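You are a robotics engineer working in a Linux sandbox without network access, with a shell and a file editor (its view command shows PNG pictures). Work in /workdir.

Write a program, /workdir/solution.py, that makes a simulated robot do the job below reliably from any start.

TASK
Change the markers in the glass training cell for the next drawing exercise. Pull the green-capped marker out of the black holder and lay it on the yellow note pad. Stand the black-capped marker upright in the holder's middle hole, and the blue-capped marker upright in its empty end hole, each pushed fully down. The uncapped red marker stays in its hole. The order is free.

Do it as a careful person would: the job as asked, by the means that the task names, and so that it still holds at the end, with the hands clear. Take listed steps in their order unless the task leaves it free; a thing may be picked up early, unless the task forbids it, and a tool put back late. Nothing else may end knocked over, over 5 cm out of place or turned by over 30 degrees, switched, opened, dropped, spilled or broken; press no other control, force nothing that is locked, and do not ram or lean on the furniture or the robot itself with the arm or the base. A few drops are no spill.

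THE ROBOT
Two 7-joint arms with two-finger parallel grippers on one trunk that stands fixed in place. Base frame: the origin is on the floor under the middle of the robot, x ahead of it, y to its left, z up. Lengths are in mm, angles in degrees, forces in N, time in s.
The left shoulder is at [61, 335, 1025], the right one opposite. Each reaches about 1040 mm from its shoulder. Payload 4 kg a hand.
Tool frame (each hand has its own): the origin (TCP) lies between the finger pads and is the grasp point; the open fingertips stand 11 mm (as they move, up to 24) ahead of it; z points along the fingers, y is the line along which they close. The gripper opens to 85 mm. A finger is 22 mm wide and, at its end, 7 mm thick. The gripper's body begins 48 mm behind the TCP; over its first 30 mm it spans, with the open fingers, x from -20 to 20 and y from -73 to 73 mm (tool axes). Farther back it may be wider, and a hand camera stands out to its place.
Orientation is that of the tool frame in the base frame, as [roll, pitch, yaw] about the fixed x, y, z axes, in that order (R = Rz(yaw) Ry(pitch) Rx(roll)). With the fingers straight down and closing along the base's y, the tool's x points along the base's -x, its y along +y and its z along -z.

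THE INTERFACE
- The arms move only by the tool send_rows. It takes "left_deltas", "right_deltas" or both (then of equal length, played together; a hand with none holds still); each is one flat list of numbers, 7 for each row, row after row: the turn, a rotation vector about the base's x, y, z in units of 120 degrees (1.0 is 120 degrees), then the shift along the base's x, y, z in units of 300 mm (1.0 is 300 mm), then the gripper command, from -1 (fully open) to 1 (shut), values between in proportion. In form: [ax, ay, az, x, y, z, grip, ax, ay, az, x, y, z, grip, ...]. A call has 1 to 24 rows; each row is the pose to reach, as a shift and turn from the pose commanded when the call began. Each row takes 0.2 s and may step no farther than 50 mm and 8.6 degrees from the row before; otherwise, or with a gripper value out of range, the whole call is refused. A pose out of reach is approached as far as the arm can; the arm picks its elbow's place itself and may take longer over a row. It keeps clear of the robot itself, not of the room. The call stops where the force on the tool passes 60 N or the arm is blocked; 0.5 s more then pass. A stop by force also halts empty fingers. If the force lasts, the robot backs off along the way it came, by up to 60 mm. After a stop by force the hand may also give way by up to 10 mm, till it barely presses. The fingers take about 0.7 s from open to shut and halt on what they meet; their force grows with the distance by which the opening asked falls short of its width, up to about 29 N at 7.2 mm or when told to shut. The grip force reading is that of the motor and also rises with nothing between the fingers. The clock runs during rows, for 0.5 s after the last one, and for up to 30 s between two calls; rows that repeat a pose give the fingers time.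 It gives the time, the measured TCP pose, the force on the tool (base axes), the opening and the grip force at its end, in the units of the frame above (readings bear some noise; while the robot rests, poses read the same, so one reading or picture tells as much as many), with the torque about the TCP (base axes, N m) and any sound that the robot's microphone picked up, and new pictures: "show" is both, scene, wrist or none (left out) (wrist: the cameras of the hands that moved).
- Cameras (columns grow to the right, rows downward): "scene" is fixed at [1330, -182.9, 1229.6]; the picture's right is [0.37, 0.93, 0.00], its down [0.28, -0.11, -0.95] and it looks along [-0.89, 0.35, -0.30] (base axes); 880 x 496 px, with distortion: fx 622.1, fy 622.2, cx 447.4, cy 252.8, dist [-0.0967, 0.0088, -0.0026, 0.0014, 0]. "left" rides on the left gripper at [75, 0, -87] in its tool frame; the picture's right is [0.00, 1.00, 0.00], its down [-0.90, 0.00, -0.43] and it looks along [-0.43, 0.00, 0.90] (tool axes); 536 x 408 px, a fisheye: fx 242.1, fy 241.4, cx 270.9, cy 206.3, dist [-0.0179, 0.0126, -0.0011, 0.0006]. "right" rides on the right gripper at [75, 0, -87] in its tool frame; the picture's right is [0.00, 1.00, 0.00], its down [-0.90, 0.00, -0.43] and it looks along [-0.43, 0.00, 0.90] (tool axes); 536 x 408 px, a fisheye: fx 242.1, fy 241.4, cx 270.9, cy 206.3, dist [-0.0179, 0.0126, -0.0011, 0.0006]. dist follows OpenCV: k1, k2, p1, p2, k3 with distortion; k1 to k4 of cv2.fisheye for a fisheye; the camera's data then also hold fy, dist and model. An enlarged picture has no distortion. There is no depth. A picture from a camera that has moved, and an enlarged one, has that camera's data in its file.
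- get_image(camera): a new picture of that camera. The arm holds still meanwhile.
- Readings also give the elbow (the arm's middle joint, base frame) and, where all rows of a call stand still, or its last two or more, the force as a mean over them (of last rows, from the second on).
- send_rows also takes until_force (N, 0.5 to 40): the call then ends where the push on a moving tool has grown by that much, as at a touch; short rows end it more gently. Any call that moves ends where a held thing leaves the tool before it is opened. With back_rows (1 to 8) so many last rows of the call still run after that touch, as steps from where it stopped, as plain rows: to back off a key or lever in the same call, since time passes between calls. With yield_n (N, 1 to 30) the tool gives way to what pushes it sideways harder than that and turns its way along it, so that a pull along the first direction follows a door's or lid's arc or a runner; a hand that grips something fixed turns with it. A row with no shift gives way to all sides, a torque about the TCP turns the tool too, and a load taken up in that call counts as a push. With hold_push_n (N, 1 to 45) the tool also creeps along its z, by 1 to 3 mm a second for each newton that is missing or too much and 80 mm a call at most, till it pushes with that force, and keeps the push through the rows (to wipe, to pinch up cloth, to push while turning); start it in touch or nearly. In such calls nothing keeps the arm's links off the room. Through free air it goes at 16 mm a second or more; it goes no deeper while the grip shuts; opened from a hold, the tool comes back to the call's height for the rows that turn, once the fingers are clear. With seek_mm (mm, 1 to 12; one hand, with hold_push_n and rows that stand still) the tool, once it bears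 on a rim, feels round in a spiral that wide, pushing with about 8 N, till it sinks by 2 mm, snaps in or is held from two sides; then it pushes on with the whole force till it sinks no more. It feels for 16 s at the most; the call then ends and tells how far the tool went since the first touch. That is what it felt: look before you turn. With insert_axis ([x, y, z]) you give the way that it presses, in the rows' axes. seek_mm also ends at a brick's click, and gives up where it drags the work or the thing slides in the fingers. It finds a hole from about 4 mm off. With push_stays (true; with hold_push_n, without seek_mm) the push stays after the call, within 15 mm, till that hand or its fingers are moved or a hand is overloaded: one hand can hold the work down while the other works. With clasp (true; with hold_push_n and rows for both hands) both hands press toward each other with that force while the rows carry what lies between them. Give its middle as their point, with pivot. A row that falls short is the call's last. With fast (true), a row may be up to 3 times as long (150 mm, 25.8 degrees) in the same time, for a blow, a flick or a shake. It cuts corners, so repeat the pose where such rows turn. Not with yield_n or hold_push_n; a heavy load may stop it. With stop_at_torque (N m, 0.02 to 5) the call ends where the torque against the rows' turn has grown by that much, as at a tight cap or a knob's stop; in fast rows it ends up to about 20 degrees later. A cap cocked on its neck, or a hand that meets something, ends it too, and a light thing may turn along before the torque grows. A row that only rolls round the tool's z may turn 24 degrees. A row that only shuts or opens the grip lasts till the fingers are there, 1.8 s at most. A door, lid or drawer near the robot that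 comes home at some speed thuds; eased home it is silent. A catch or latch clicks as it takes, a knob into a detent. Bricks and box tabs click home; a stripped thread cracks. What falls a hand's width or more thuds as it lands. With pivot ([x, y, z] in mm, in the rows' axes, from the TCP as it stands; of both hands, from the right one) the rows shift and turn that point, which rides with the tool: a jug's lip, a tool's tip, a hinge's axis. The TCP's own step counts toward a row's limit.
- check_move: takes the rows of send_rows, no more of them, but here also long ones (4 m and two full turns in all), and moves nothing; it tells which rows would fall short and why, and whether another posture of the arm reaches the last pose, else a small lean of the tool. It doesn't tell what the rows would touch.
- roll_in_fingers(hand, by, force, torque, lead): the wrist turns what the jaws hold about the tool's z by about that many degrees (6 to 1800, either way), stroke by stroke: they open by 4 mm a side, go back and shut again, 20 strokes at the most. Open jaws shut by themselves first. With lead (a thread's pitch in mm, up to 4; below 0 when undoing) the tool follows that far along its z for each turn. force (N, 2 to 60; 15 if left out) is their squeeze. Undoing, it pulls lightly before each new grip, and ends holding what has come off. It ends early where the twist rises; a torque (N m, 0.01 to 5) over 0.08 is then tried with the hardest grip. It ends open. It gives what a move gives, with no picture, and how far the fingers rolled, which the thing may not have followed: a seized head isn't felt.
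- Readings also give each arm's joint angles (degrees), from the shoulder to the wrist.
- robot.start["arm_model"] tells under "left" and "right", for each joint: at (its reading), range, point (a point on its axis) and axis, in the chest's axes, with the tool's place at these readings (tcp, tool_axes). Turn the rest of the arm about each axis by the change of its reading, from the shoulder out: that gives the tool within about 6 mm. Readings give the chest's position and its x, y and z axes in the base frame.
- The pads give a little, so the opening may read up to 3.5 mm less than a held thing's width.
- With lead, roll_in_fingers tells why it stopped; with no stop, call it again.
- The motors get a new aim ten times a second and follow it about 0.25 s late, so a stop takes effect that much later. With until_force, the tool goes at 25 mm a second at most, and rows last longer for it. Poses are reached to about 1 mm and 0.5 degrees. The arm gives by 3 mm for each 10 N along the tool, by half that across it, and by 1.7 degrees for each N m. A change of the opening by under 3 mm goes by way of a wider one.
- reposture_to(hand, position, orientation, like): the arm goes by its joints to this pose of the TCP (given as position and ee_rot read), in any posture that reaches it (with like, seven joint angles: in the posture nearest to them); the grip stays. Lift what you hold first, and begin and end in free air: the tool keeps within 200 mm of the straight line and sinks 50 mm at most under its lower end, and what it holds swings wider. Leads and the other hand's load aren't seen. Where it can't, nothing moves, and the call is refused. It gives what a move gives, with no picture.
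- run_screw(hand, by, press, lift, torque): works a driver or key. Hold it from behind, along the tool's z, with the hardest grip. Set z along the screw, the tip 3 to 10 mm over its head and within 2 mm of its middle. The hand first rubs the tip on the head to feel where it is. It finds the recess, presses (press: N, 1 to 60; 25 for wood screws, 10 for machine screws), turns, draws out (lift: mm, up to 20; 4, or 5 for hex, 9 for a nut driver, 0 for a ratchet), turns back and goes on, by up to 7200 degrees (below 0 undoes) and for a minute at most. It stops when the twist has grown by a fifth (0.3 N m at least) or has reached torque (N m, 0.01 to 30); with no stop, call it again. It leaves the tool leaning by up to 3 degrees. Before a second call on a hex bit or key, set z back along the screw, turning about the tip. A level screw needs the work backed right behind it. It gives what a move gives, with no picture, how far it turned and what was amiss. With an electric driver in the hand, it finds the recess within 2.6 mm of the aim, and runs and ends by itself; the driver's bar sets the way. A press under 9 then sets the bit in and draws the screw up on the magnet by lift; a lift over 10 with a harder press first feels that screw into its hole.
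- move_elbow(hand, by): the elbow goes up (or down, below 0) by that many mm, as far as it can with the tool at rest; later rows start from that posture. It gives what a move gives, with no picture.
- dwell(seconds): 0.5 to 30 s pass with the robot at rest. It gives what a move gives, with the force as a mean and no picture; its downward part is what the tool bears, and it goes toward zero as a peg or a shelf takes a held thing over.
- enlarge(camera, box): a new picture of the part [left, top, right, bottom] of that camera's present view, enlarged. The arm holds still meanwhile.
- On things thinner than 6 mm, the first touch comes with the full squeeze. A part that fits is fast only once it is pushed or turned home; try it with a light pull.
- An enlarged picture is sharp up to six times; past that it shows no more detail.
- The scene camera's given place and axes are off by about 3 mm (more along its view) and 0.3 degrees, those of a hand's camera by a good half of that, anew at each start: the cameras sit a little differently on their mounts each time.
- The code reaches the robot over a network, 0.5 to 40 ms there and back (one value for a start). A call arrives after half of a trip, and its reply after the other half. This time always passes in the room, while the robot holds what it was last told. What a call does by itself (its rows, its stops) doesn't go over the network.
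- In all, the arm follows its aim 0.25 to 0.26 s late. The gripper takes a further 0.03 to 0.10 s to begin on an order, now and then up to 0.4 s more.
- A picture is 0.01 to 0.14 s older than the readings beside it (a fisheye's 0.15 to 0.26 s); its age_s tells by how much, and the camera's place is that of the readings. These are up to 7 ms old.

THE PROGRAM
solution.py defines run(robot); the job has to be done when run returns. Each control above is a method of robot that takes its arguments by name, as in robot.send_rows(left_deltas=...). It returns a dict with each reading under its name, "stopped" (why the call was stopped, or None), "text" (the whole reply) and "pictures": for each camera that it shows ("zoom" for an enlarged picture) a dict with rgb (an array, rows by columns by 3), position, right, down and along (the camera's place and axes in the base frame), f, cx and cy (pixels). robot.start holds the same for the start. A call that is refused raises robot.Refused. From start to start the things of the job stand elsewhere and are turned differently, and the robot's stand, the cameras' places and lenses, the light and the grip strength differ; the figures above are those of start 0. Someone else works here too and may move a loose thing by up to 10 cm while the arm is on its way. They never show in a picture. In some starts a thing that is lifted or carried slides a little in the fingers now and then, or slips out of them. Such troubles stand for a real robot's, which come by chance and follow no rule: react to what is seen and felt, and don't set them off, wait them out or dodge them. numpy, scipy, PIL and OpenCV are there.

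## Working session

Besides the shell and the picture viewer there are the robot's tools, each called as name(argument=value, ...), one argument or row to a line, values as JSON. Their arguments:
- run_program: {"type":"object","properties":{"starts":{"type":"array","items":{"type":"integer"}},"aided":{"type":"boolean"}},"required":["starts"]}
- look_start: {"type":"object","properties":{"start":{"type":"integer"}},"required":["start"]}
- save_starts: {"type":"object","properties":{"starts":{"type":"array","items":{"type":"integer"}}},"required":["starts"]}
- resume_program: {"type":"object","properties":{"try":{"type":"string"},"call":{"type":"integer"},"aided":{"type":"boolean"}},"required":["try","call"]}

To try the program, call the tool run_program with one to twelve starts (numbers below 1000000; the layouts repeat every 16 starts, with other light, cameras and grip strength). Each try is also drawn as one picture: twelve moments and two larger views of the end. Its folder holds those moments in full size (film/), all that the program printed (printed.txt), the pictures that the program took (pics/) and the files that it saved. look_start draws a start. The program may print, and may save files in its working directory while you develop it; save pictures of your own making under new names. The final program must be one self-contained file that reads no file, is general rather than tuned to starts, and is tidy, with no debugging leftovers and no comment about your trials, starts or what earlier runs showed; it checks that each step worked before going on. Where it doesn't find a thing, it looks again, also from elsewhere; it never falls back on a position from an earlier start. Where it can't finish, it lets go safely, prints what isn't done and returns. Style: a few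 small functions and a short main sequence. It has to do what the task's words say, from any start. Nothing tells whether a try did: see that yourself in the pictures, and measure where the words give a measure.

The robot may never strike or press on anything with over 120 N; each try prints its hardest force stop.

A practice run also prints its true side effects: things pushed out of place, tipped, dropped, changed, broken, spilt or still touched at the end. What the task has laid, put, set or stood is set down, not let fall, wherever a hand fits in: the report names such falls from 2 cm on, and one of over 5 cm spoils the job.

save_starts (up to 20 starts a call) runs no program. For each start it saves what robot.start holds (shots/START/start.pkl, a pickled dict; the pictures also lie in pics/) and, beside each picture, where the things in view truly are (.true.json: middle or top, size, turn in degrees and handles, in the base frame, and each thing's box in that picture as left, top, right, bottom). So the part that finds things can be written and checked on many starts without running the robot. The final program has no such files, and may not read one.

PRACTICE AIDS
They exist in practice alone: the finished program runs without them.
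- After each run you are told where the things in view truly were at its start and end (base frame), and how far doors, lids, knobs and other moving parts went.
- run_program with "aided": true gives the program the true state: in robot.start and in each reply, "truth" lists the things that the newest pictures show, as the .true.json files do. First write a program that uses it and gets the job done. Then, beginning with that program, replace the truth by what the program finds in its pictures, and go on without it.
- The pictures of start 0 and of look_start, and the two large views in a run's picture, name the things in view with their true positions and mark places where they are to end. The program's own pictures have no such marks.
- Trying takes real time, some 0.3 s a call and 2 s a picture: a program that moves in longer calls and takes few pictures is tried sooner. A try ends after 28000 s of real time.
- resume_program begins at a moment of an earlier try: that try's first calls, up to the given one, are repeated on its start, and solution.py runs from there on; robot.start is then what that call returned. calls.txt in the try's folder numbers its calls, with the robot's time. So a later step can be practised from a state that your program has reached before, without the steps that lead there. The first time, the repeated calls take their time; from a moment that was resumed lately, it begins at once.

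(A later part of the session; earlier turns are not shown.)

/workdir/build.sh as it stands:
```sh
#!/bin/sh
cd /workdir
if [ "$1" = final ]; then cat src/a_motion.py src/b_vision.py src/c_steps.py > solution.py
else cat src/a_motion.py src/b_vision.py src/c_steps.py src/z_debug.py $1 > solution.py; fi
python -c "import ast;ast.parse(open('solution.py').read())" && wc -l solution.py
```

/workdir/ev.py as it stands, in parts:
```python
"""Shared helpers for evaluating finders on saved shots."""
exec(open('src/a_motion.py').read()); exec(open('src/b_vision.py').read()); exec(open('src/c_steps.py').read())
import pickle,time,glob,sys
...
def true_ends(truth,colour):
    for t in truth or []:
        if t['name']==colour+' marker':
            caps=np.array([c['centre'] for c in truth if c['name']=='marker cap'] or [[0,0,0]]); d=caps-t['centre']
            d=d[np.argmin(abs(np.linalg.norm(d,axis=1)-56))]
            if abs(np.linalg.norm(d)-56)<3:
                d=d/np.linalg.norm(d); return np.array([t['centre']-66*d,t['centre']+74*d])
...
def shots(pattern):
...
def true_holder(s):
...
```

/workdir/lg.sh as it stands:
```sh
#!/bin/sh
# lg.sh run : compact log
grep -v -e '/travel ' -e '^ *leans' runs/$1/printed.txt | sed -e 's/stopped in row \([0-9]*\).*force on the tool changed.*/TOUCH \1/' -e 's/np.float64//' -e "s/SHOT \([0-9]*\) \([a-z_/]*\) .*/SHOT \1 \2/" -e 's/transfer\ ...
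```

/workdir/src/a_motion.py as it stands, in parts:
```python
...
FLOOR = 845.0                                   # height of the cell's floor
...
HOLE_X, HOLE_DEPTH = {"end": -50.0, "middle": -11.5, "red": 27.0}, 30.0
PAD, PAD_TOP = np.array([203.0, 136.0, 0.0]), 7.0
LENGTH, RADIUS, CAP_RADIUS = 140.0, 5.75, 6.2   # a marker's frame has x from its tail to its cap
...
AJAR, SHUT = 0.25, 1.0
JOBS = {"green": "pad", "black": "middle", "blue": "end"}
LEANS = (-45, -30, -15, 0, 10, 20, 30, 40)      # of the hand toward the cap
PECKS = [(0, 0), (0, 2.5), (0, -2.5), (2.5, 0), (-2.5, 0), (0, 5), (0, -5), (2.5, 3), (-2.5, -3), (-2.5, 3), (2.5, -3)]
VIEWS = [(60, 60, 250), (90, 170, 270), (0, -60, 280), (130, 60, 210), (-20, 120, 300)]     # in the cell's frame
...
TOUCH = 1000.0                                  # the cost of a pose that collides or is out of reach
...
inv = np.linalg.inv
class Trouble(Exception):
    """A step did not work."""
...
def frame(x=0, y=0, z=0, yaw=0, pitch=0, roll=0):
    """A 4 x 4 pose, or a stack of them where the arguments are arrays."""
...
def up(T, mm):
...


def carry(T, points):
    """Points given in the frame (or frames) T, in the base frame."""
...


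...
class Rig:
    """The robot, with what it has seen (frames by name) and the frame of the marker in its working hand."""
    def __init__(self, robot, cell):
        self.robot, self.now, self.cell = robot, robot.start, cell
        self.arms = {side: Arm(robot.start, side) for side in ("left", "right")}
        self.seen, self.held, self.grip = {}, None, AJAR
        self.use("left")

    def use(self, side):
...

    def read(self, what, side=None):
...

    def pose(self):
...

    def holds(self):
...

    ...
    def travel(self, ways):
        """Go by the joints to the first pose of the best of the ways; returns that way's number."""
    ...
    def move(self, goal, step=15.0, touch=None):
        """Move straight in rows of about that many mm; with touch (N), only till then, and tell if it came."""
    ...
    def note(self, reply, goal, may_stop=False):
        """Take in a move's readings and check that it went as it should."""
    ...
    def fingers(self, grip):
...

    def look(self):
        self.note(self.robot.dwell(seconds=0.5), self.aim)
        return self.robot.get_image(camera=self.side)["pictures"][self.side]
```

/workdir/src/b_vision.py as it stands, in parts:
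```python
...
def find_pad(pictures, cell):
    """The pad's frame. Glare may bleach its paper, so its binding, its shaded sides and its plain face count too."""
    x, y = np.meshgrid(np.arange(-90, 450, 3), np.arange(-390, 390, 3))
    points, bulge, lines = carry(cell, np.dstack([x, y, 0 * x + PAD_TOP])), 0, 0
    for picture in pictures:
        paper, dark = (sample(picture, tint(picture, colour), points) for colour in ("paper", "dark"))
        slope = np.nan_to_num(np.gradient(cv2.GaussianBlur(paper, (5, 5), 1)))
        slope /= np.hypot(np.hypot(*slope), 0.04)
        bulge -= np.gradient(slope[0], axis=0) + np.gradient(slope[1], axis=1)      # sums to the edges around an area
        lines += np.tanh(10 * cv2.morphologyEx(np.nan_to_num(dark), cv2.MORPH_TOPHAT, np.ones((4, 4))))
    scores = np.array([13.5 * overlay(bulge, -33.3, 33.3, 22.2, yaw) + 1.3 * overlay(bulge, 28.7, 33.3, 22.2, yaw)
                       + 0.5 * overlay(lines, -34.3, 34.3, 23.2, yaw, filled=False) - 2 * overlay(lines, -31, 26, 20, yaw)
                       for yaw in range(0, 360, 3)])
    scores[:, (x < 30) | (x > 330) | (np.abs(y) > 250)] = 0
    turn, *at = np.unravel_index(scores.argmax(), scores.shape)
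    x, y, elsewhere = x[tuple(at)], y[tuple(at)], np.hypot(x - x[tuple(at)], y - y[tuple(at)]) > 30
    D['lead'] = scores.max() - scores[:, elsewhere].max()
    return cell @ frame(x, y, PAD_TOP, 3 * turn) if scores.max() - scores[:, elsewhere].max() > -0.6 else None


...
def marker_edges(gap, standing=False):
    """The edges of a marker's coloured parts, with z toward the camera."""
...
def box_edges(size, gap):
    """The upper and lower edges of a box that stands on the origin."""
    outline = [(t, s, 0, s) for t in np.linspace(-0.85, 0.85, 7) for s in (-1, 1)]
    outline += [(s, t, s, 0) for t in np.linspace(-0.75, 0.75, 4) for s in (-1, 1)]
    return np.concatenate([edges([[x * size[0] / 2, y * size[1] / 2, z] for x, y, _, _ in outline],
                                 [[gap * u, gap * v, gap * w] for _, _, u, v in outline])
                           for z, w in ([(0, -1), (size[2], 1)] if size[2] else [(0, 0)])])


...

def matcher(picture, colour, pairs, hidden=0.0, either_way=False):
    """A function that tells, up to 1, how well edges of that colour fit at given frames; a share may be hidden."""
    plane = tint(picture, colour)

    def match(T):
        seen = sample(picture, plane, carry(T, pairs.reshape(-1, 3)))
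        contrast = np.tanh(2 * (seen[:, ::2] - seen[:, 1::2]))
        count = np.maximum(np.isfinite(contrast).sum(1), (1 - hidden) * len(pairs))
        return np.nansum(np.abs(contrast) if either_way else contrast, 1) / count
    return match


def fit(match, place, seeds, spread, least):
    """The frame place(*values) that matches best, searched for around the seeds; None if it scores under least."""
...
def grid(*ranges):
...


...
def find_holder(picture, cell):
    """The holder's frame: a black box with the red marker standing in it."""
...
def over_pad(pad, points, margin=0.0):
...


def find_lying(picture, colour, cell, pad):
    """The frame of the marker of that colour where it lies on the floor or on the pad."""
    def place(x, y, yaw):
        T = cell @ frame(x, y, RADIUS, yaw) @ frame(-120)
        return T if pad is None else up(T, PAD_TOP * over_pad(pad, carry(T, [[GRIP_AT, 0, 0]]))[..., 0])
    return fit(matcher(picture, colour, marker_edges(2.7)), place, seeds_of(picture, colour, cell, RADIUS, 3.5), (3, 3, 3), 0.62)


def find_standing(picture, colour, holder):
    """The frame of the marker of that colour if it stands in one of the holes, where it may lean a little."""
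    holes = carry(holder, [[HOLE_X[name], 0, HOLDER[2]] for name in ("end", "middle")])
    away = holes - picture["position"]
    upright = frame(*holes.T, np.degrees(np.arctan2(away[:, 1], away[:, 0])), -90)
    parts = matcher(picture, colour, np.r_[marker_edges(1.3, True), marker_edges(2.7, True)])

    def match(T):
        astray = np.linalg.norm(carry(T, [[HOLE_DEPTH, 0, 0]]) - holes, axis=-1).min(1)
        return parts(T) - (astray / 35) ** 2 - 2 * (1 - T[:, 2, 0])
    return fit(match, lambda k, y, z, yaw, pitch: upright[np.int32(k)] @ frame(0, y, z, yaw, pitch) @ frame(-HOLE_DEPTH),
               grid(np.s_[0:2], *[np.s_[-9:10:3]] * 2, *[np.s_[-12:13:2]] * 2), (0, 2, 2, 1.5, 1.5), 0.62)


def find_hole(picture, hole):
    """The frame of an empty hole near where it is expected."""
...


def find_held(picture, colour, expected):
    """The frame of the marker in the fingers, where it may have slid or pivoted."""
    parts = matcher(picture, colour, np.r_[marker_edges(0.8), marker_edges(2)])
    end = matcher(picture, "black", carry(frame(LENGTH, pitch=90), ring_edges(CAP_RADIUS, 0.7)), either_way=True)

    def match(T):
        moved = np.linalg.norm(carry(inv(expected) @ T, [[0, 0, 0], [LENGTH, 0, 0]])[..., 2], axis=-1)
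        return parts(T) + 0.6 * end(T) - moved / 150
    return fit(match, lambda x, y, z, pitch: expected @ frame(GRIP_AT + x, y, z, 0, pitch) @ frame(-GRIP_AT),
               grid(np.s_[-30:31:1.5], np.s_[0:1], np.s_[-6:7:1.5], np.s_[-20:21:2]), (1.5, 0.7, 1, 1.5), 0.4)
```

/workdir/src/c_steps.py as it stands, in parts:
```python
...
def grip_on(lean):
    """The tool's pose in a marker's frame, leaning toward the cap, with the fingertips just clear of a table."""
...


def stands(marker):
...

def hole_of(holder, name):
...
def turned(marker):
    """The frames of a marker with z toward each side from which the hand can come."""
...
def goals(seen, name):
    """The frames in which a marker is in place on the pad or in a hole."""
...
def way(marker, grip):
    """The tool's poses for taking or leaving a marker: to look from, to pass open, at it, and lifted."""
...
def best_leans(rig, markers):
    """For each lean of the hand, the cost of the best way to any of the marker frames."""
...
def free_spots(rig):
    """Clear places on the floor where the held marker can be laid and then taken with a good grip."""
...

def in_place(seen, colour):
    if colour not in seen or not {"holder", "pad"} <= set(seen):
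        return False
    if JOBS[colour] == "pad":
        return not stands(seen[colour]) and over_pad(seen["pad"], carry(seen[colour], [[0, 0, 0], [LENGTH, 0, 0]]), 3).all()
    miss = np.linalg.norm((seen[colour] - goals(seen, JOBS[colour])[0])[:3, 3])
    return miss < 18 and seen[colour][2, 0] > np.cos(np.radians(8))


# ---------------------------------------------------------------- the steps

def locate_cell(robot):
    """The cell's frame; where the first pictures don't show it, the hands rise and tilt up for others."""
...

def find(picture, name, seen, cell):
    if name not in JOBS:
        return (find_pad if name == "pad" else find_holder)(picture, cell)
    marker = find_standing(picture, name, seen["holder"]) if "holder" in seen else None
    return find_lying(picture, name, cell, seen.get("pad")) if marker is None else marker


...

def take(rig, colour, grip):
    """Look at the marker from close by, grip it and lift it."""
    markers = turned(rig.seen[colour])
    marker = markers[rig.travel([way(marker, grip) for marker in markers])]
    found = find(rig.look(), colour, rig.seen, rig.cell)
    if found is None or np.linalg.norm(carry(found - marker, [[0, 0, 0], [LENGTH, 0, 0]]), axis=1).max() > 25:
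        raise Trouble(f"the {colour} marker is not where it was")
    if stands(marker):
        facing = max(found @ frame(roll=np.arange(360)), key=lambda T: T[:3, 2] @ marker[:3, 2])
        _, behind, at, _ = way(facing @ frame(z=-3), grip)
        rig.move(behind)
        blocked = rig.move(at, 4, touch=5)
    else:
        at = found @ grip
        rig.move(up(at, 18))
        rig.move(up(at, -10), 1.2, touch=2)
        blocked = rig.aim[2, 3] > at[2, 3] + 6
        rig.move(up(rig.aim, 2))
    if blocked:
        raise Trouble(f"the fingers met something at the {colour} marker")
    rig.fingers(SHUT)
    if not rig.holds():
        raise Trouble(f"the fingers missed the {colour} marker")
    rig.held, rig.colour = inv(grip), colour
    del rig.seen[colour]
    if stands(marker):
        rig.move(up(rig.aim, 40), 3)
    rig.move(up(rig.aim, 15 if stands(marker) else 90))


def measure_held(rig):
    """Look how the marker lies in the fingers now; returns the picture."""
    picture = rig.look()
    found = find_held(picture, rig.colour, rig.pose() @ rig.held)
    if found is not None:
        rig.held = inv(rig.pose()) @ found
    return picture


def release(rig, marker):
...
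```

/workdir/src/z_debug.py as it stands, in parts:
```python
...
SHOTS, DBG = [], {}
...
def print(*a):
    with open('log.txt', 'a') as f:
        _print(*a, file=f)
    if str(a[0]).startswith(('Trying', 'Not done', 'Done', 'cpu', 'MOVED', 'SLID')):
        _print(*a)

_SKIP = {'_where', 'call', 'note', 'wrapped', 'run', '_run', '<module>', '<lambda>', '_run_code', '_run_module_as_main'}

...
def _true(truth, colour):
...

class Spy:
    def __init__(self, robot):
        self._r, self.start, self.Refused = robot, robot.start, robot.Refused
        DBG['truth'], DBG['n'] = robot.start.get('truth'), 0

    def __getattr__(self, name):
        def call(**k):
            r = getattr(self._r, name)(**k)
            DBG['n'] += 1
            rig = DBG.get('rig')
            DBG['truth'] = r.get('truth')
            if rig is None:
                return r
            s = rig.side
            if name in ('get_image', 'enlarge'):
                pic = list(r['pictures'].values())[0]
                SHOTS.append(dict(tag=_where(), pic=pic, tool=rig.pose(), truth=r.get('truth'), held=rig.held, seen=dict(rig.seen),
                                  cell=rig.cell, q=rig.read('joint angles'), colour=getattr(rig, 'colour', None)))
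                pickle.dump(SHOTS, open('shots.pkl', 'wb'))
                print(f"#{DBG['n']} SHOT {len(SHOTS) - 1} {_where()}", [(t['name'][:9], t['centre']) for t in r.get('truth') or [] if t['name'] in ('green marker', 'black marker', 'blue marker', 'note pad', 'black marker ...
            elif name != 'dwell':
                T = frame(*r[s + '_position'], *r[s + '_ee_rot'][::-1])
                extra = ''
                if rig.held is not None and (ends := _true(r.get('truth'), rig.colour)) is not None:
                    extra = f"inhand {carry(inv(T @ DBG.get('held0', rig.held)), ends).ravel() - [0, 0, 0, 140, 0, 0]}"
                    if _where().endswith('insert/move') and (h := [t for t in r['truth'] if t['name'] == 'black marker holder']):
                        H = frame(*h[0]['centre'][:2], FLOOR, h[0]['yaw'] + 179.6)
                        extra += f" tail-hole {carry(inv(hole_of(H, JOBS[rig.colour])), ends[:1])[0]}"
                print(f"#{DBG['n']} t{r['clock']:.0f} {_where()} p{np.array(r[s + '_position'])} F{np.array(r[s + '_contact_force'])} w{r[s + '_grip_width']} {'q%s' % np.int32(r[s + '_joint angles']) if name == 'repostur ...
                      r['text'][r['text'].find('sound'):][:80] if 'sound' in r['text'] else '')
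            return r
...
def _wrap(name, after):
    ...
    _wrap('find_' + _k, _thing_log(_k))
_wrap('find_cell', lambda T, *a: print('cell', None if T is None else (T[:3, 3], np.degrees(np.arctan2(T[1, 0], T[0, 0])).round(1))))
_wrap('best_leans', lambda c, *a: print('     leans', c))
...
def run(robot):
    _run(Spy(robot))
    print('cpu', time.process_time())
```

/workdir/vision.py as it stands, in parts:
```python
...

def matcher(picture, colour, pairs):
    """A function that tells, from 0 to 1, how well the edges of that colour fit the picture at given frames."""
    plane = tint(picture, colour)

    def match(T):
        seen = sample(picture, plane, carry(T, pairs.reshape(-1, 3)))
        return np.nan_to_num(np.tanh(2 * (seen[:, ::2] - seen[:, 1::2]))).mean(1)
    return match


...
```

```bash
cd /workdir; python - <<'E'
p='src/b_vision.py'; s=open(p).read()
a=s.index('def find_held(')
s=s[:a]+'''def find_held(picture, colour, expected):
    """The frame of the marker in the fingers, where it may have slid lengthwise."""
    return fit(matcher(picture, colour, np.r_[marker_edges(1), marker_edges(2.5)]), lambda x, y: expected @ frame(x, y),
               grid(np.s_[-40:41:1], np.s_[-3:4:1]), (1, 0.5), 0.4)
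'''
s=s.replace("(0, 2, 2, 1.5, 1.5), 0.62)","(0, 2, 2, 1.5, 1.5), 0.52)").replace("(3, 3, 3), 0.62)","(3, 3, 3), 0.64)")
s=s.replace("def matcher(picture, colour, pairs, hidden=0.0, either_way=False):","def matcher(picture, colour, pairs):")
s=s.replace(" fit at given frames; a share may be hidden."," fit at given frames.")
s=s.replace('''        contrast = np.tanh(2 * (seen[:, ::2] - seen[:, 1::2]))
        count = np.maximum(np.isfinite(contrast).sum(1), (1 - hidden) * len(pairs))
        return np.nansum(np.abs(contrast) if either_way else contrast, 1) / count
''','''        return np.nansum(np.tanh(2 * (seen[:, ::2] - seen[:, 1::2])), 1) / len(pairs)
''')
s=s.replace("for z, w in ([(0, -1), (size[2], 1)] if size[2] else [(0, 0)])])","for z, w in ((0, -1), (size[2], 1))])")
s=s.replace("> -0.6 else None","> 0.4 else None")
s=s.replace("    D['lead'] = scores.max() - scores[:, elsewhere].max()\n","")
open(p,'w').write(s)

p='src/a_motion.py'; s=open(p).read()
import re
s=re.sub(r'PECKS = .*\n','PECKS = sorted(((3.4 * i + 1.7 * j, 2.95 * j) for i in range(-2, 3) for j in range(-2, 3)), key=np.linalg.norm)[:19]\n',s)
s=re.sub(r'VIEWS = .*\n','VIEWS = [(60, 60, 250), (0, -60, 280), (-20, 120, 300), (130, 60, 210), (90, 170, 270)]     # in the cell\'s frame\n',s)
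s=s.replace("PAD, PAD_TOP = np.array([203.0, 136.0, 0.0]), 7.0","PAD, PAD_TOP = np.array([203.0, 136.0, 0.0]), 6.5")
s=s.replace('''    def look(self):
        self.note(self.robot.dwell(seconds=0.5), self.aim)
        return self.robot.get_image(camera=self.side)["pictures"][self.side]
''','''    def look(self, camera=None):
        self.note(self.robot.dwell(seconds=0.5), self.aim)
        return self.robot.get_image(camera=camera or self.side)["pictures"][camera or self.side]

    def attempt(self, step, *arguments):
        """Run a step; returns its result, or None if it did not work."""
        try:
            return step(*arguments)
        except (Trouble, self.robot.Refused) as trouble:
            print("Trouble:", trouble)
''')
open(p,'w').write(s)

p='src/c_steps.py'; s=open(p).read()
a=s.index('def in_place('); b=s.index('# ---------------------------------------------------------------- the steps')
s=s[:a]+'''def in_place(seen, colour):
    if not {"holder", "pad", colour} <= set(seen):
        return False
    if JOBS[colour] == "pad":
        return not stands(seen[colour]) and over_pad(seen["pad"], carry(seen[colour], [[0, 0, 0], [LENGTH, 0, 0]]), 3).all()
    miss = seen[colour] @ frame(HOLE_DEPTH) - hole_of(seen["holder"], JOBS[colour])
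    return stands(seen[colour]) and np.linalg.norm(miss[:3, 3]) < 18


'''+s[b:]
a=s.index('def find(picture'); b=s.index('def take(')
s=s[:a]+'''def find_marker(picture, colour, seen, cell):
    marker = find_standing(picture, colour, seen["holder"]) if "holder" in seen else None
    return find_lying(picture, colour, cell, seen.get("pad")) if marker is None else marker


def survey(rig):
    """Find the holder, the pad and the markers afresh, from further viewpoints while any is missing."""
    seen, pictures = {}, []
    for view in VIEWS:
        rig.attempt(rig.travel, [[rig.cell @ frame(*view, yaw, -15, 180)] for yaw in (0, -10, 10)])
        pictures = (pictures or [rig.look("scene")]) + [rig.look()]
        for name in ("holder", "pad", *JOBS):
            if name not in seen:
                found = (find_holder(pictures[-1], rig.cell) if name == "holder" else
                         find_pad(pictures, rig.cell) if name == "pad" else
                         find_marker(pictures[-1], name, seen, rig.cell))
                if found is not None:
                    seen[name] = found
        if len(seen) == len(JOBS) + 2:
            break
    rig.seen = dict(seen, red=goals(seen, "red")[0]) if "holder" in seen else seen


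'''+s[b:]
s=s.replace("found = find(rig.look(), colour, rig.seen, rig.cell)","found = find_marker(rig.look(), colour, rig.seen, rig.cell)")
a=s.index('def measure_held(')
s=s[:a]+'''def release(rig):
    marker = rig.seen[rig.colour] = rig.aim @ rig.held
    rig.fingers(AJAR)
    rig.move(rig.aim @ frame(z=-70) if stands(marker) else up(rig.aim, 90), 8)


def lay(rig, places):
    """Set the held marker down flat at one of the places."""
    at = places[rig.travel([way(place, inv(rig.held)) for place in places])] @ inv(rig.held)
    rig.move(up(at, 18))
    if not rig.move(up(at, -12), 1.2, touch=2):
        raise Trouble("the marker met no surface")
    release(rig)


def insert(rig, name):
    """Stand the held marker in the hole, feeling for the opening, and push it fully down."""
    places, expected = goals(rig.seen, name), hole_of(rig.seen["holder"], name)
    place = places[rig.travel([way(place, inv(rig.held)) for place in places])]
    picture, held = rig.look(), rig.pose() @ rig.held
    hole, marker = find_hole(picture, expected), find_held(picture, rig.colour, held)
    if hole is None:
        raise Trouble(f"the {name} hole is not open where it was")
    if marker is None or np.linalg.norm((marker - held)[:3, 3]) > 13:
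        raise Trouble("the marker has slid in the fingers")
    place, height = frame(*(hole - expected)[:3, 3]) @ place, HOLE_DEPTH + 18
    for sideways, back in PECKS:
        at = place @ frame(0, sideways, back) @ inv(rig.held)
        rig.move(up(at, height), 10)
        if not rig.move(up(at, HOLE_DEPTH - 12), 1, touch=3):
            break
        rig.move(up(rig.aim, 6), 3)
        height = (rig.aim - at)[2, 3]
    else:
        raise Trouble(f"the marker does not enter the {name} hole")
    if not rig.move(up(at, -14), 1.3, touch=8) or (rig.aim - at)[2, 3] > 9:
        raise Trouble(f"the marker does not go fully down in the {name} hole")
    release(rig)


def transfer(rig, colour):
    """Bring the marker to its goal (True), or, where no one grip serves both ends, to a better place on the floor."""
    places = goals(rig.seen, JOBS[colour])
    taking = best_leans(rig, turned(rig.seen[colour]))
    both = taking + best_leans(rig, places)
    direct = both.min() < TOUCH
    take(rig, colour, grip_on(LEANS[np.argmin(both if direct else taking)]))
    if direct and stands(places[0]):
        insert(rig, JOBS[colour])
    else:
        lay(rig, places if direct else free_spots(rig))
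    return direct


def let_go(rig):
    """Get the hand clear and empty after a trouble; a marker still in it is set down on the floor."""
    if not rig.holds():
        rig.fingers(AJAR)
    if rig.aim[2, 3] < FLOOR + 140:
        rig.attempt(rig.move, up(rig.aim, 55), 6)
    for _ in range(3):
        if rig.holds():
            rig.attempt(lay, rig, free_spots(rig))
    if rig.holds():
        rig.attempt(rig.move, up(rig.aim, FLOOR - rig.aim[2, 3]), 3, 3)
    rig.fingers(AJAR)


def run(robot):
    cell = locate_cell(robot)
    if cell is None:
        return print("Not done: the cell was not found, so no marker was moved.")
    rig = Rig(robot, cell)
    idle, working = sorted(rig.arms, key=lambda side: -np.linalg.norm(rig.arms[side].point[1] - carry(cell, [[150, 150, 0]])))
    rig.use(idle)
    rig.attempt(park, rig)
    rig.use(working)
    rig.fingers(AJAR)
    tries, placed = dict.fromkeys(JOBS, 8), {}
    while True:
        survey(rig)
        left = [colour for colour in JOBS if not (placed.get(colour) and in_place(rig.seen, colour))]
        colour = next((c for c in left if tries[c] and {"holder", "pad", c} <= set(rig.seen)), None)
        if colour is None:
            break
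        tries[colour] -= 1
        placed[colour] = rig.attempt(transfer, rig, colour)
        if placed[colour] is None:
            let_go(rig)
    rig.attempt(park, rig)
    print(f"Not done: the {' and the '.join(left)} marker." if left else "Done.")
'''
open(p,'w').write(s)
p='src/a_motion.py'; s=open(p).read()
s=s.replace("self.seen, self.held, self.grip = {}, None, AJAR","self.seen, self.held, self.colour, self.grip = {}, None, None, AJAR")
open(p,'w').write(s)
E
cat > e12.py <<'E'
exec(open('ev.py').read())
R={}; seenk=set()
for run,i,s in shots('00[89]*'):
    if not s['tag'].endswith('insert/measure_held/look') or s['colour'] is None: continue
    k=(run,s['colour'],s['tag'],tuple(np.round(s['tool'][:3,3]/25)))
    if k in seenk or run.startswith('008'): continue
    seenk.add(k)
    ends=true_ends(s['truth'],s['colour'])
    if ends is None: continue
    E0=s['tool']@s['held']
    for dx in (0,20,-20):
        T=find_held(s['pic'],s['colour'],E0@frame(dx))
        R.setdefault((s['colour'],dx),[]).append(((inv(E0)@T)[0,3],(inv(E0)@T)[1,3],D['s']))
for k in sorted(R):
    a=np.array(R[k]); print(k,len(a),'along',a[:,0].min().round(1),a[:,0].max().round(1),'y',np.abs(a[:,1]).max().round(1),'score',np.sort(a[:,2])[:4]*100)
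E
python e12.py
```

```text
('black', -20) 30 along -3.4 5.1 y 3.6 score [58.5 62.5 65.9 66. ]
('black', 0) 30 along -3.4 5.1 y 3.6 score [58.5 62.5 65.9 66. ]
('black', 20) 30 along -3.4 5.1 y 3.6 score [58.5 62.5 65.9 66. ]
('blue', -20) 22 along -3.2 2.4 y 3.5 score [68.4 69.  71.8 72.7]
('blue', 0) 22 along -3.2 2.4 y 3.5 score [68.4 69.  71.8 72.7]
('blue', 20) 22 along -3.2 2.4 y 3.5 score [68.4 69.  71.8 72.7]
```

```bash
cd /workdir; cat > e13.py <<'E'
exec(open('ev.py').read())
rows=[]; prev=None
for run,i,s in shots('009*'):
    if not s['tag'].endswith('insert/measure_held/look'): prev=prev if 'measure_held' in s['tag'] else None; continue
    if prev: continue
    prev=1
    H=true_holder(s); ends=true_ends(s['truth'],s['colour'])
    if H is None or ends is None: continue
    hole0=hole_of(H,JOBS[s['colour']]); hole=find_hole(s['pic'],hole0); E=s['tool']@s['held']
    m=inv(E)@find_held(s['pic'],s['colour'],E); e=E[:3,:3].T@(hole-hole0)[:3,3]; t=carry(inv(E),ends).mean(0)-[70,0,0]
    lean=np.degrees(np.arctan2(-inv(s['held'])[2,0],inv(s['held'])[0,0]))
    rows.append((e[1],e[2],m[0,3],m[1,3],t[0],t[2],lean)); print(run,s['colour'],np.array(rows[-1]))
a=np.array(rows); print('lateral rms',np.sqrt((a[:,0]**2).mean()),np.polyfit(a[:,3],a[:,0],1),(a[:,0]-a[:,3]).std(),(a[:,0]-a[:,3]).mean())
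b=a[:,1]-a[:,5]; print('back',b.mean(),b.std(),np.polyfit(a[:,2],b,1),(b-np.polyval(np.polyfit(a[:,2],b,1),a[:,2])).std())
E
python e13.py
```

```text
009_start11 black [-2.6  0.1 -0.4 -1.   0.5  0.6 20. ]
009_start11 blue [-2.5  0.2 -0.4 -1.5  0.5  0.4 10. ]
009_start12 black [-0.6  0.7 -2.   0.6 -0.7  0.8 20. ]
009_start13 black [-2.2 -2.  -0.2 -2.8 -0.6  0.3 20. ]
009_start13 blue [-1.9 -2.1 -1.1 -3.3 -1.9  0.3 20. ]
009_start2 black [ 0.5  1.7 -0.9  0.4  2.7  0.2 20. ]
009_start2 blue [ 0.1  2.1 -1.6  0.3  1.8  0.5 20. ]
009_start26 black [ 3.9 -0.8  1.9  3.3  1.8 -0.1  0. ]
009_start26 blue [ 3.9 -0.3  2.4  3.   2.1 -0.1 10. ]
009_start3 black [-0.7 -0.7 -2.8 -0.4 -0.9  0.9 20. ]
009_start3 blue [-0.7 -0.5 -0.8 -0.3 -1.   0.7 20. ]
009_start4 black [-0.3 -1.8 -0.2 -0.3 -1.4  0.2 20. ]
009_start5 black [ 1.3 -0.9 -0.4  1.3 -1.4 -0.2 20. ]
009_start5 black [ 1.2 -1.2  4.4  0.5 -1.6 -2.7 30. ]
009_start5 blue [ 1.2 -0.6  1.8  1.5  0.9  0.4 20. ]
009_start6 black [-1.8  1.3 -3.4 -1.5  0.2  0.4 20. ]
009_start6 blue [-1.9  1.9 -3.2 -2.   0.8  0.6 20. ]
009_start7 black [ 3.3 -1.3 -0.8  3.3 -1.2  0.  20. ]
009_start7 blue [ 3.  -0.8 -0.9  3.4 -1.   0.2 20. ]
009_start8 black [ 0.6 -0.6 -1.5  0.5  0.3  1.3 20. ]
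009_start8 blue [ 0.8 -0.3 -1.1  0.7 -0.9  0.7 20. ]
009_start9 black [ 2.2 -0.1 -0.8  1.8 -1.  -0.  20. ]
009_start9 blue [ 2.3  0.  -0.9  2.1 -0.1  1.5 20. ]
lateral rms 2.0449903591322207 [ 1. -0.] 0.6511537944357668 -0.028313828324095174
back -0.5557768237338491 1.199416704594288 [ 0.  -0.5] 1.1985168938321293
```

```bash
cd /workdir; python - <<'E'
p='src/c_steps.py'; s=open(p).read()
s=s.replace('''    place, height = frame(*(hole - expected)[:3, 3]) @ place, HOLE_DEPTH + 18
''','''    askew = (inv(held) @ marker)[1, 3]      # the marker is midway between the fingers, so this is the camera's error
    place, height = frame(*(hole - expected)[:3, 3]) @ place @ frame(y=-askew), HOLE_DEPTH + 18
''')
open(p,'w').write(s)
p='src/z_debug.py'; s=open(p).read()
s=s.replace("('Trying', 'Not done', 'Done', 'cpu', 'MOVED', 'SLID')","('Trouble', 'Not done', 'Done', 'cpu', 'MOVED', 'SLID', 'VERDICT')")
s=s.replace("'_run_module_as_main'}","'_run_module_as_main', 'attempt'}")
s=s.replace("""_wrap('find_cell',""","""_wrap('find_cell',""")
s=s.replace("""            DBG['truth'] = r.get('truth')
""","""            DBG['truth'] = r.get('truth')
            _watch(r, rig)
""")
s=s.replace("class Spy:","""LAST = {}


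def _watch(r, rig):
    for t in r.get('truth') or []:
        n = t['name']
        if n in ('green marker', 'black marker', 'blue marker', 'red marker', 'note pad', 'black marker holder', 'practice block', 'peg board'):
            v = np.array(t['centre'], float)
            busy = rig is not None and rig.colour and n.startswith(rig.colour + ' marker') and 'holder' not in n and (rig.grip == SHUT or DBG['n'] - DBG.get('shut', -9) < 3)
            if n in LAST and not busy and np.abs(v - LAST[n][0]).max() > 6:
                print('MOVED', n, LAST[n][0], v, f"#{LAST[n][1]}-{DBG['n']}")
            LAST[n] = v, DBG['n']
            if (e := _true(r['truth'], n.split()[0])) is not None and n.endswith('marker'):
                LAST[n + ' ends'] = e
    if rig is not None and rig.grip == SHUT:
        DBG['shut'] = DBG['n']


class Spy:""")
s=s.replace("""    print('cpu', time.process_time())""","""    if LAST:
        tilt = {c: np.degrees(np.arccos(np.clip(np.diff(LAST[c + ' marker ends'], axis=0)[0, 2] / 140, -1, 1))).round(1) for c in ('black', 'blue', 'red') if c + ' marker ends' in LAST}
        print('VERDICT tilt', *[f'{c} {v}' for c, v in tilt.items()], 'green-pad', LAST['green marker'][0] - LAST['note pad'][0])
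    print('cpu', round(time.process_time()))""")
open(p,'w').write(s)
E
sed -i 's/printed.txt/log.txt/' lg.sh; ./build.sh
```

```text
814 solution.py
```

run_program(
  starts=[4,5,12,3,18,26],
  aided=true,
)

```text
start 4: the program ran to its end; ended at 342 s after 171 calls; force stops 0; side effects: none; picture: runs/011_start4/film.png
truly, at the start (base frame, mm): green marker middle [739.0, 331.0, 943.0], turned 180.0 degrees; note pad middle [624.0, -21.0, 850.0], turned 19.0 degrees; black marker middle [672.0, 305.0, 851.0], turned 159.0 degrees; black marker holder second hole top [778.0, 331.0, 877.0], turned -179.0 degrees; blue marker middle [766.0, 172.0, 851.0], turned -90.0 degrees; black marker holder third hole top [739.0, 331.0, 877.0], turned -179.0 degrees; cell door middle [251.0, 451.0, 1227.0], turned to 105.0 degrees (shut 0.0, open 110.0); marker cap middle [739.0, 331.0, 999.0], turned 180.0 degrees; marker cap middle [655.0, 252.0, 852.0], turned 159.0 degrees
truly, at the end (base frame, mm): green marker middle [623.0, -27.0, 859.0], turned -173.0 degrees; note pad middle [624.0, -21.0, 850.0], turned 19.0 degrees; black marker middle [778.0, 332.0, 943.0], turned -114.0 degrees; black marker holder second hole top [778.0, 331.0, 877.0], turned -179.0 degrees; blue marker middle [740.0, 330.0, 943.0], turned 172.0 degrees; black marker holder third hole top [739.0, 330.0, 877.0], turned -179.0 degrees; cell door middle [251.0, 451.0, 1227.0], turned to 105.0 degrees (shut 0.0, open 110.0)
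truly, parts that move: cell door turns from 0 (shut) to 110 (open) degrees: 105 at the start, 105 to 105 on the way, 105 at the end; toy car wheel turns from 0 (shut) to 360 (open) degrees: 0 at the start, 0 to 0 on the way, 0 at the end; toy car wheel turns from 0 (shut) to 360 (open) degrees: 0 at the start, 0 to 0 on the way, 0 at the end; toy car wheel turns from 0 (shut) to 360 (open) degrees: 0 at the start, 0 to 0 on the way, 0 at the end; toy car wheel turns from 0 (shut) to 360 (open) degrees: 0 at the start, 0 to 0 on the way, 0 at the end; cell door handle turns from 0 (shut) to 90 (open) degrees: 0 at the start, 0 to 0 on the way, 0 at the end
Trouble: the marker slipped out of the fingers
Done.
VERDICT tilt black 0.0 blue 0.0 green-pad [-1. -6.  9.]
cpu 47

start 5: the program ran to its end; ended at 509 s after 261 calls; force stops 0; side effects: none; picture: runs/011_start5/film.png
truly, at the start (base frame, mm): green marker middle [739.0, 331.0, 943.0], turned 180.0 degrees; note pad middle [648.0, -39.0, 850.0], turned 56.0 degrees; black marker middle [672.0, 305.0, 851.0], turned 159.0 degrees; black marker holder second hole top [778.0, 331.0, 877.0], turned -179.0 degrees; blue marker middle [766.0, 172.0, 851.0], turned -90.0 degrees; black marker holder third hole top [739.0, 331.0, 877.0], turned -179.0 degrees; cell door middle [251.0, 451.0, 1227.0], turned to 105.0 degrees (shut 0.0, open 110.0)
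truly, at the end (base frame, mm): green marker middle [652.0, -41.0, 859.0], turned -150.0 degrees; note pad middle [648.0, -39.0, 850.0], turned 56.0 degrees; black marker middle [779.0, 332.0, 943.0], turned -118.0 degrees; black marker holder second hole top [778.0, 332.0, 877.0], turned -179.0 degrees; blue marker middle [740.0, 333.0, 943.0], turned -99.0 degrees; black marker holder third hole top [739.0, 331.0, 877.0], turned -179.0 degrees; cell door middle [251.0, 451.0, 1227.0], turned to 105.0 degrees (shut 0.0, open 110.0)
truly, parts that move: cell door turns from 0 (shut) to 110 (open) degrees: 105 at the start, 105 to 105 on the way, 105 at the end; toy car wheel turns from 0 (shut) to 360 (open) degrees: 0 at the start, 0 to 0 on the way, 0 at the end; controller main switch turns from 0 (shut) to 90 (open) degrees: 90 at the start, 90 to 90 on the way, 90 at the end; toy car wheel turns from 0 (shut) to 360 (open) degrees: 0 at the start, 0 to 0 on the way, 0 at the end; toy car wheel turns from 0 (shut) to 360 (open) degrees: 0 at the start, 0 to 0 on the way, 0 at the end
Trouble: the marker slipped out of the fingers
Trouble: the marker slipped out of the fingers
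Trouble: the marker slipped out of the fingers
Trouble: the marker slipped out of the fingers
Done.
VERDICT tilt black 1.0 blue 0.0 green-pad [ 4. -2.  9.]
cpu 84

start 12: the program ran to its end; ended at 227 s after 111 calls; force stops 0; side effects: none; picture: runs/011_start12/film.png
truly, at the start (base frame, mm): green marker middle [689.0, 331.0, 943.0], turned 180.0 degrees; note pad middle [627.0, 8.0, 850.0], turned 142.0 degrees; black marker middle [622.0, 305.0, 851.0], turned 159.0 degrees; black marker holder second hole top [728.0, 332.0, 877.0], turned -179.0 degrees; blue marker middle [716.0, 172.0, 851.0], turned -90.0 degrees; black marker holder third hole top [689.0, 331.0, 877.0], turned -179.0 degrees; cell door middle [201.0, 451.0, 1227.0], turned to 105.0 degrees (shut 0.0, open 110.0); marker cap middle [689.0, 331.0, 999.0], turned 180.0 degrees; marker cap middle [605.0, 252.0, 852.0], turned 159.0 degrees; marker cap middle [702.0, 376.0, 852.0], turned 89.0 degrees; red marker middle [766.0, 332.0, 943.0], turned 180.0 degrees
truly, at the end (base frame, mm): green marker middle [622.0, 4.0, 859.0], turned 158.0 degrees; note pad middle [627.0, 8.0, 850.0], turned 141.0 degrees; black marker middle [728.0, 331.0, 943.0], turned -116.0 degrees; black marker holder second hole top [728.0, 331.0, 877.0], turned -179.0 degrees; blue marker middle [689.0, 331.0, 943.0], turned -99.0 degrees; black marker holder third hole top [689.0, 331.0, 877.0], turned -179.0 degrees; cell door middle [201.0, 451.0, 1227.0], turned to 105.0 degrees (shut 0.0, open 110.0)
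truly, parts that move: cell door turns from 0 (shut) to 110 (open) degrees: 105 at the start, 105 to 105 on the way, 105 at the end; toy car wheel turns from 0 (shut) to 360 (open) degrees: 0 at the start, 0 to 0 on the way, 0 at the end; toy car wheel turns from 0 (shut) to 360 (open) degrees: 0 at the start, 0 to 0 on the way, 0 at the end; toy car wheel turns from 0 (shut) to 360 (open) degrees: 0 at the start, 0 to 0 on the way, 0 at the end; controller main switch turns from 0 (shut) to 90 (open) degrees: 90 at the start, 90 to 90 on the way, 90 at the end; toy car wheel turns from 0 (shut) to 360 (open) degrees: 0 at the start, 0 to 0 on the way, 0 at the end
Done.
VERDICT tilt black 0.0 blue 0.0 green-pad [-5. -4.  9.]
cpu 33

start 3: the program ran to its end; ended at 398 s after 222 calls; force stops 0; side effects: none; picture: runs/011_start3/film.png
truly, at the start (base frame, mm): green marker middle [739.0, 381.0, 943.0], turned 180.0 degrees; note pad middle [667.0, 35.0, 850.0], turned 75.0 degrees; black marker middle [672.0, 355.0, 851.0], turned 159.0 degrees; blue marker middle [766.0, 222.0, 851.0], turned -90.0 degrees; black marker holder third hole top [739.0, 381.0, 877.0], turned -179.0 degrees; cell door middle [251.0, 501.0, 1227.0], turned to 105.0 degrees (shut 0.0, open 110.0); marker cap middle [739.0, 381.0, 999.0], turned 180.0 degrees; marker cap middle [655.0, 302.0, 852.0], turned 159.0 degrees
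truly, at the end (base frame, mm): green marker middle [671.0, 33.0, 859.0], turned -118.0 degrees; note pad middle [667.0, 35.0, 850.0], turned 76.0 degrees; black marker middle [778.0, 382.0, 943.0], turned -129.0 degrees; black marker holder second hole top [778.0, 381.0, 877.0], turned -179.0 degrees; blue marker middle [740.0, 382.0, 943.0], turned -102.0 degrees; black marker holder third hole top [739.0, 381.0, 877.0], turned -179.0 degrees; cell door middle [251.0, 501.0, 1227.0], turned to 105.0 degrees (shut 0.0, open 110.0)
truly, parts that move: cell door turns from 0 (shut) to 110 (open) degrees: 105 at the start, 105 to 105 on the way, 105 at the end; toy car wheel turns from 0 (shut) to 360 (open) degrees: 0 at the start, 0 to 0 on the way, 0 at the end; toy car wheel turns from 0 (shut) to 360 (open) degrees: 0 at the start, 0 to 0 on the way, 0 at the end; toy car wheel turns from 0 (shut) to 360 (open) degrees: 0 at the start, 0 to 0 on the way, 0 at the end; toy car wheel turns from 0 (shut) to 360 (open) degrees: 0 at the start, 0 to 0 on the way, 0 at the end; controller main switch turns from 0 (shut) to 90 (open) degrees: 90 at the start, 90 to 90 on the way, 90 at the end
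Trouble: the marker slipped out of the fingers
Trouble: the marker slipped out of the fingers
Done.
VERDICT tilt black 0.0 blue 0.0 green-pad [ 4. -2.  9.]
cpu 69

start 18: the program ran to its end; ended at 318 s after 163 calls; force stops 0; side effects: none; picture: runs/011_start18/film.png
truly, at the start (base frame, mm): green marker middle [689.0, 281.0, 943.0], turned -180.0 degrees; note pad middle [709.0, -132.0, 848.0], turned 129.0 degrees; black marker middle [622.0, 256.0, 851.0], turned 159.0 degrees; black marker holder second hole top [728.0, 282.0, 877.0], turned -179.0 degrees; blue marker middle [716.0, 122.0, 851.0], turned -90.0 degrees; black marker holder third hole top [689.0, 281.0, 877.0], turned -179.0 degrees; cell door middle [201.0, 401.0, 1227.0], turned to 105.0 degrees (shut 0.0, open 110.0); marker cap middle [689.0, 281.0, 999.0], turned -180.0 degrees
truly, at the end (base frame, mm): green marker middle [713.0, -130.0, 857.0], turned -81.0 degrees; note pad middle [709.0, -132.0, 848.0], turned 129.0 degrees; black marker middle [727.0, 281.0, 943.0], turned -114.0 degrees; black marker holder second hole top [728.0, 282.0, 877.0], turned -179.0 degrees; blue marker middle [690.0, 282.0, 943.0], turned -101.0 degrees; black marker holder third hole top [689.0, 281.0, 877.0], turned -179.0 degrees; cell door middle [201.0, 401.0, 1227.0], turned to 105.0 degrees (shut 0.0, open 110.0)
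truly, parts that move: cell door turns from 0 (shut) to 110 (open) degrees: 105 at the start, 105 to 105 on the way, 105 at the end; toy car wheel turns from 0 (shut) to 360 (open) degrees: 0 at the start, 0 to 0 on the way, 0 at the end; toy car wheel turns from 0 (shut) to 360 (open) degrees: 0 at the start, 0 to 0 on the way, 0 at the end; toy car wheel turns from 0 (shut) to 360 (open) degrees: 0 at the start, 0 to 0 on the way, 0 at the end; controller main switch turns from 0 (shut) to 90 (open) degrees: 90 at the start, 90 to 90 on the way, 90 at the end
Done.
VERDICT tilt black 0.0 blue 0.0 green-pad [4. 2. 9.]
cpu 41

start 26: the program ran to its end; ended at 253 s after 126 calls; force stops 0; side effects: none; picture: runs/011_start26/film.png
truly, at the start (base frame, mm): green marker middle [686.0, -288.0, 943.0], turned 135.0 degrees; note pad middle [427.0, -479.0, 850.0], turned 73.0 degrees; black marker middle [621.0, -259.0, 851.0], turned 114.0 degrees; black marker holder second hole top [714.0, -315.0, 877.0], turned 136.0 degrees; blue marker middle [593.0, -420.0, 851.0], turned -135.0 degrees; black marker holder third hole top [686.0, -288.0, 877.0], turned 136.0 degrees; cell door middle [426.0, 141.0, 1227.0], turned to 105.0 degrees (shut 0.0, open 110.0); marker cap middle [686.0, -288.0, 999.0], turned 135.0 degrees; marker cap middle [571.0, -285.0, 852.0], turned 114.0 degrees; red marker middle [741.0, -342.0, 943.0], turned 135.0 degrees; black marker holder middle [722.0, -323.0, 876.0], turned 136.0 degrees; marker cap middle [634.0, -458.0, 852.0], turned -135.0 degrees
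truly, at the end (base frame, mm): green marker middle [420.0, -481.0, 859.0], turned 59.0 degrees; note pad middle [427.0, -479.0, 850.0], turned 73.0 degrees; black marker middle [714.0, -314.0, 943.0], turned -129.0 degrees; black marker holder second hole top [714.0, -315.0, 877.0], turned 136.0 degrees; blue marker middle [686.0, -289.0, 943.0], turned -114.0 degrees; black marker holder third hole top [686.0, -288.0, 877.0], turned 136.0 degrees; cell door middle [426.0, 141.0, 1227.0], turned to 105.0 degrees (shut 0.0, open 110.0)
truly, parts that move: cell door turns from 0 (shut) to 110 (open) degrees: 105 at the start, 105 to 105 on the way, 105 at the end; toy car wheel turns from 0 (shut) to 360 (open) degrees: 0 at the start, 0 to 0 on the way, 0 at the end; cell door handle turns from 0 (shut) to 90 (open) degrees: 0 at the start, 0 to 0 on the way, 0 at the end; toy car wheel turns from 0 (shut) to 360 (open) degrees: 0 at the start, 0 to 0 on the way, 0 at the end; toy car wheel turns from 0 (shut) to 360 (open) degrees: 0 at the start, 0 to 0 on the way, 0 at the end
Done.
VERDICT tilt black 0.0 blue 0.0 green-pad [-7. -2.  9.]
cpu 33
```

```bash
cd /workdir; for r in 4 5 3; do echo == $r; grep -e TAKE -e inhand -e Trouble runs/011_start$r/log.txt | sed -e 's/transfer\///; s/ F\[[^]]*\]//; s/ q\[[^]]*\]//; s/tail-hole.*//; s/stopped in.*//' | awk '/TAKE/{t=$0; n=0} /inhand/{b[n++]=$0} /Trouble/{print t, "calls", n; for(i=(n>3?n-3:0);i<n;i++) print "  " b[i]; print "   first:", b[0]}'; done | cut -c1-150; grep -h TAKE runs/011*/log.txt | sort | uniq -c
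```

```text
== 4
TAKE blue lean 20 calls 3
  #112 t228 take/take/move p[682.6 190.9 962.6] w10.5  inhand [-1.1  1.  -0.8 -1.1 -0.6  1.9]  
  #113 t230 insert/travel p[686.6 194.3 968.6] w10.5 inhand [-1.2  1.3 -0.9 -1.3 -0.7  1.8]  
  #114 t232 insert/travel p[691.6 196.9 974.2] w0.1 inhand [   4.4  -14.1 -108.6   -1.5  -50.2  -90.7] stopped (left hand): the held thing left the to
   first: #112 t228 take/take/move p[682.6 190.9 962.6] w10.5  inhand [-1.1  1.  -0.8 -1.1 -0.6  1.9]  
== 5
TAKE green lean 20 calls 6
  #29 t58 lay/travel p[693.1 176.3 990.4] w10.8 inhand [ 0.6  0.4  1.5  0.6 -0.2  5.8]  
  #30 t60 lay/travel p[678.2 105.1 982.9] w10.8 inhand [ 0.1 -0.   2.8  0.   0.3  4.8]  
  #31 t62 lay/travel p[663.6  35.3 976.4] w0.0 inhand [   3.   -10.4  -99.8   -1.3  -24.3 -131.4] stopped (left hand): the held thing left the tool; t
   first: #26 t53 take/take/move p[724.2 318.5 989.4] w10.8  inhand [ 0.1 -1.9  1.7  0.   1.1  5.1]  
TAKE black lean 20 calls 2
  #82 t159 take/take/move p[671.2 299.  962.9] w9.8  inhand [ 0.7  0.7 -1.1  0.7 -0.5  1.6]  
  #83 t162 insert/travel p[677.  290.6 967.5] w0.0 inhand [   0.4   -4.9 -101.4   -4.   -35.2  -84.9] stopped (left hand): the held thing left the too
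   first: #82 t159 take/take/move p[671.2 299.  962.9] w9.8  inhand [ 0.7  0.7 -1.1  0.7 -0.5  1.6]  
TAKE black lean 20 calls 1
  #105 t206 take/take/move p[678.1 300.  962.7] w0.0  inhand [ -0.3  -1.5 -90.4  -0.3  -1.9 -88.7]  
   first: #105 t206 take/take/move p[678.1 300.  962.7] w0.0  inhand [ -0.3  -1.5 -90.4  -0.3  -1.9 -88.7]  
TAKE blue lean 10 calls 7
  #191 t380 insert/travel p[704.7 184.5 985.3] w10.3 inhand [-0.2 -0.6 -1.5 -0.3  0.5  1.7]  
  #192 t382 insert/travel p[708.8 192.7 991.5] w10.3 inhand [-0.7 -0.   0.6 -0.7 -0.1  1.1]  
  #193 t384 insert/travel p[714.4 201.1 997. ] w0.0 inhand [ -62.4   -9.6  -50.9 -128.5  -89.2 -139.3] stopped (left hand): the held thing left the to
   first: #187 t371 take/take/move p[684.9 152.2 960.6] w10.3  inhand [-0.8 -0.3  0.6 -0.8  0.1  0.8]  
== 3
TAKE blue lean -15 calls 2
  #102 t189 take/take/move p[771.9 221.5 962.3] w9.7  inhand [  0.3   1.5 -90.8   0.3  -0.7 -88.1]  
  #103 t191 lay/travel p[772.1 221.2 962.6] w0.0 inhand [ -0.1   1.7 -91.   -0.1  -0.2 -88.5] stopped (left hand): the held thing left the tool; the c
   first: #102 t189 take/take/move p[771.9 221.5 962.3] w9.7  inhand [  0.3   1.5 -90.8   0.3  -0.7 -88.1]  
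TAKE blue lean 20 calls 5
  #163 t295 insert/travel p[691.8 222.6 974.8] w10.1 inhand [-0.7 -0.2 -1.2 -0.7  0.3  1. ]  
  #164 t297 insert/travel p[696.7 230.7 980. ] w7.1 inhand [ -58.1  -28.1  -79.3  -62.5  -45.6 -109.2]  
  #165 t298 insert/travel p[696.6 229.8 980.2] w0.1 inhand [ -62.4  -28.   -86.7  -66.4  -47.9 -113.6] stopped (left hand): the held thing left the to
   first: #161 t290 take/take/move p[681.4 207.2 962.4] w10.1  inhand [-0.8  1.3  0.8 -0.9 -0.5  0.5]  
      8 TAKE black lean 20
      6 TAKE blue lean -15
      3 TAKE blue lean 0
      2 TAKE blue lean 10
      4 TAKE blue lean 20
      6 TAKE green lean 20
      1 TAKE green lean 30
```

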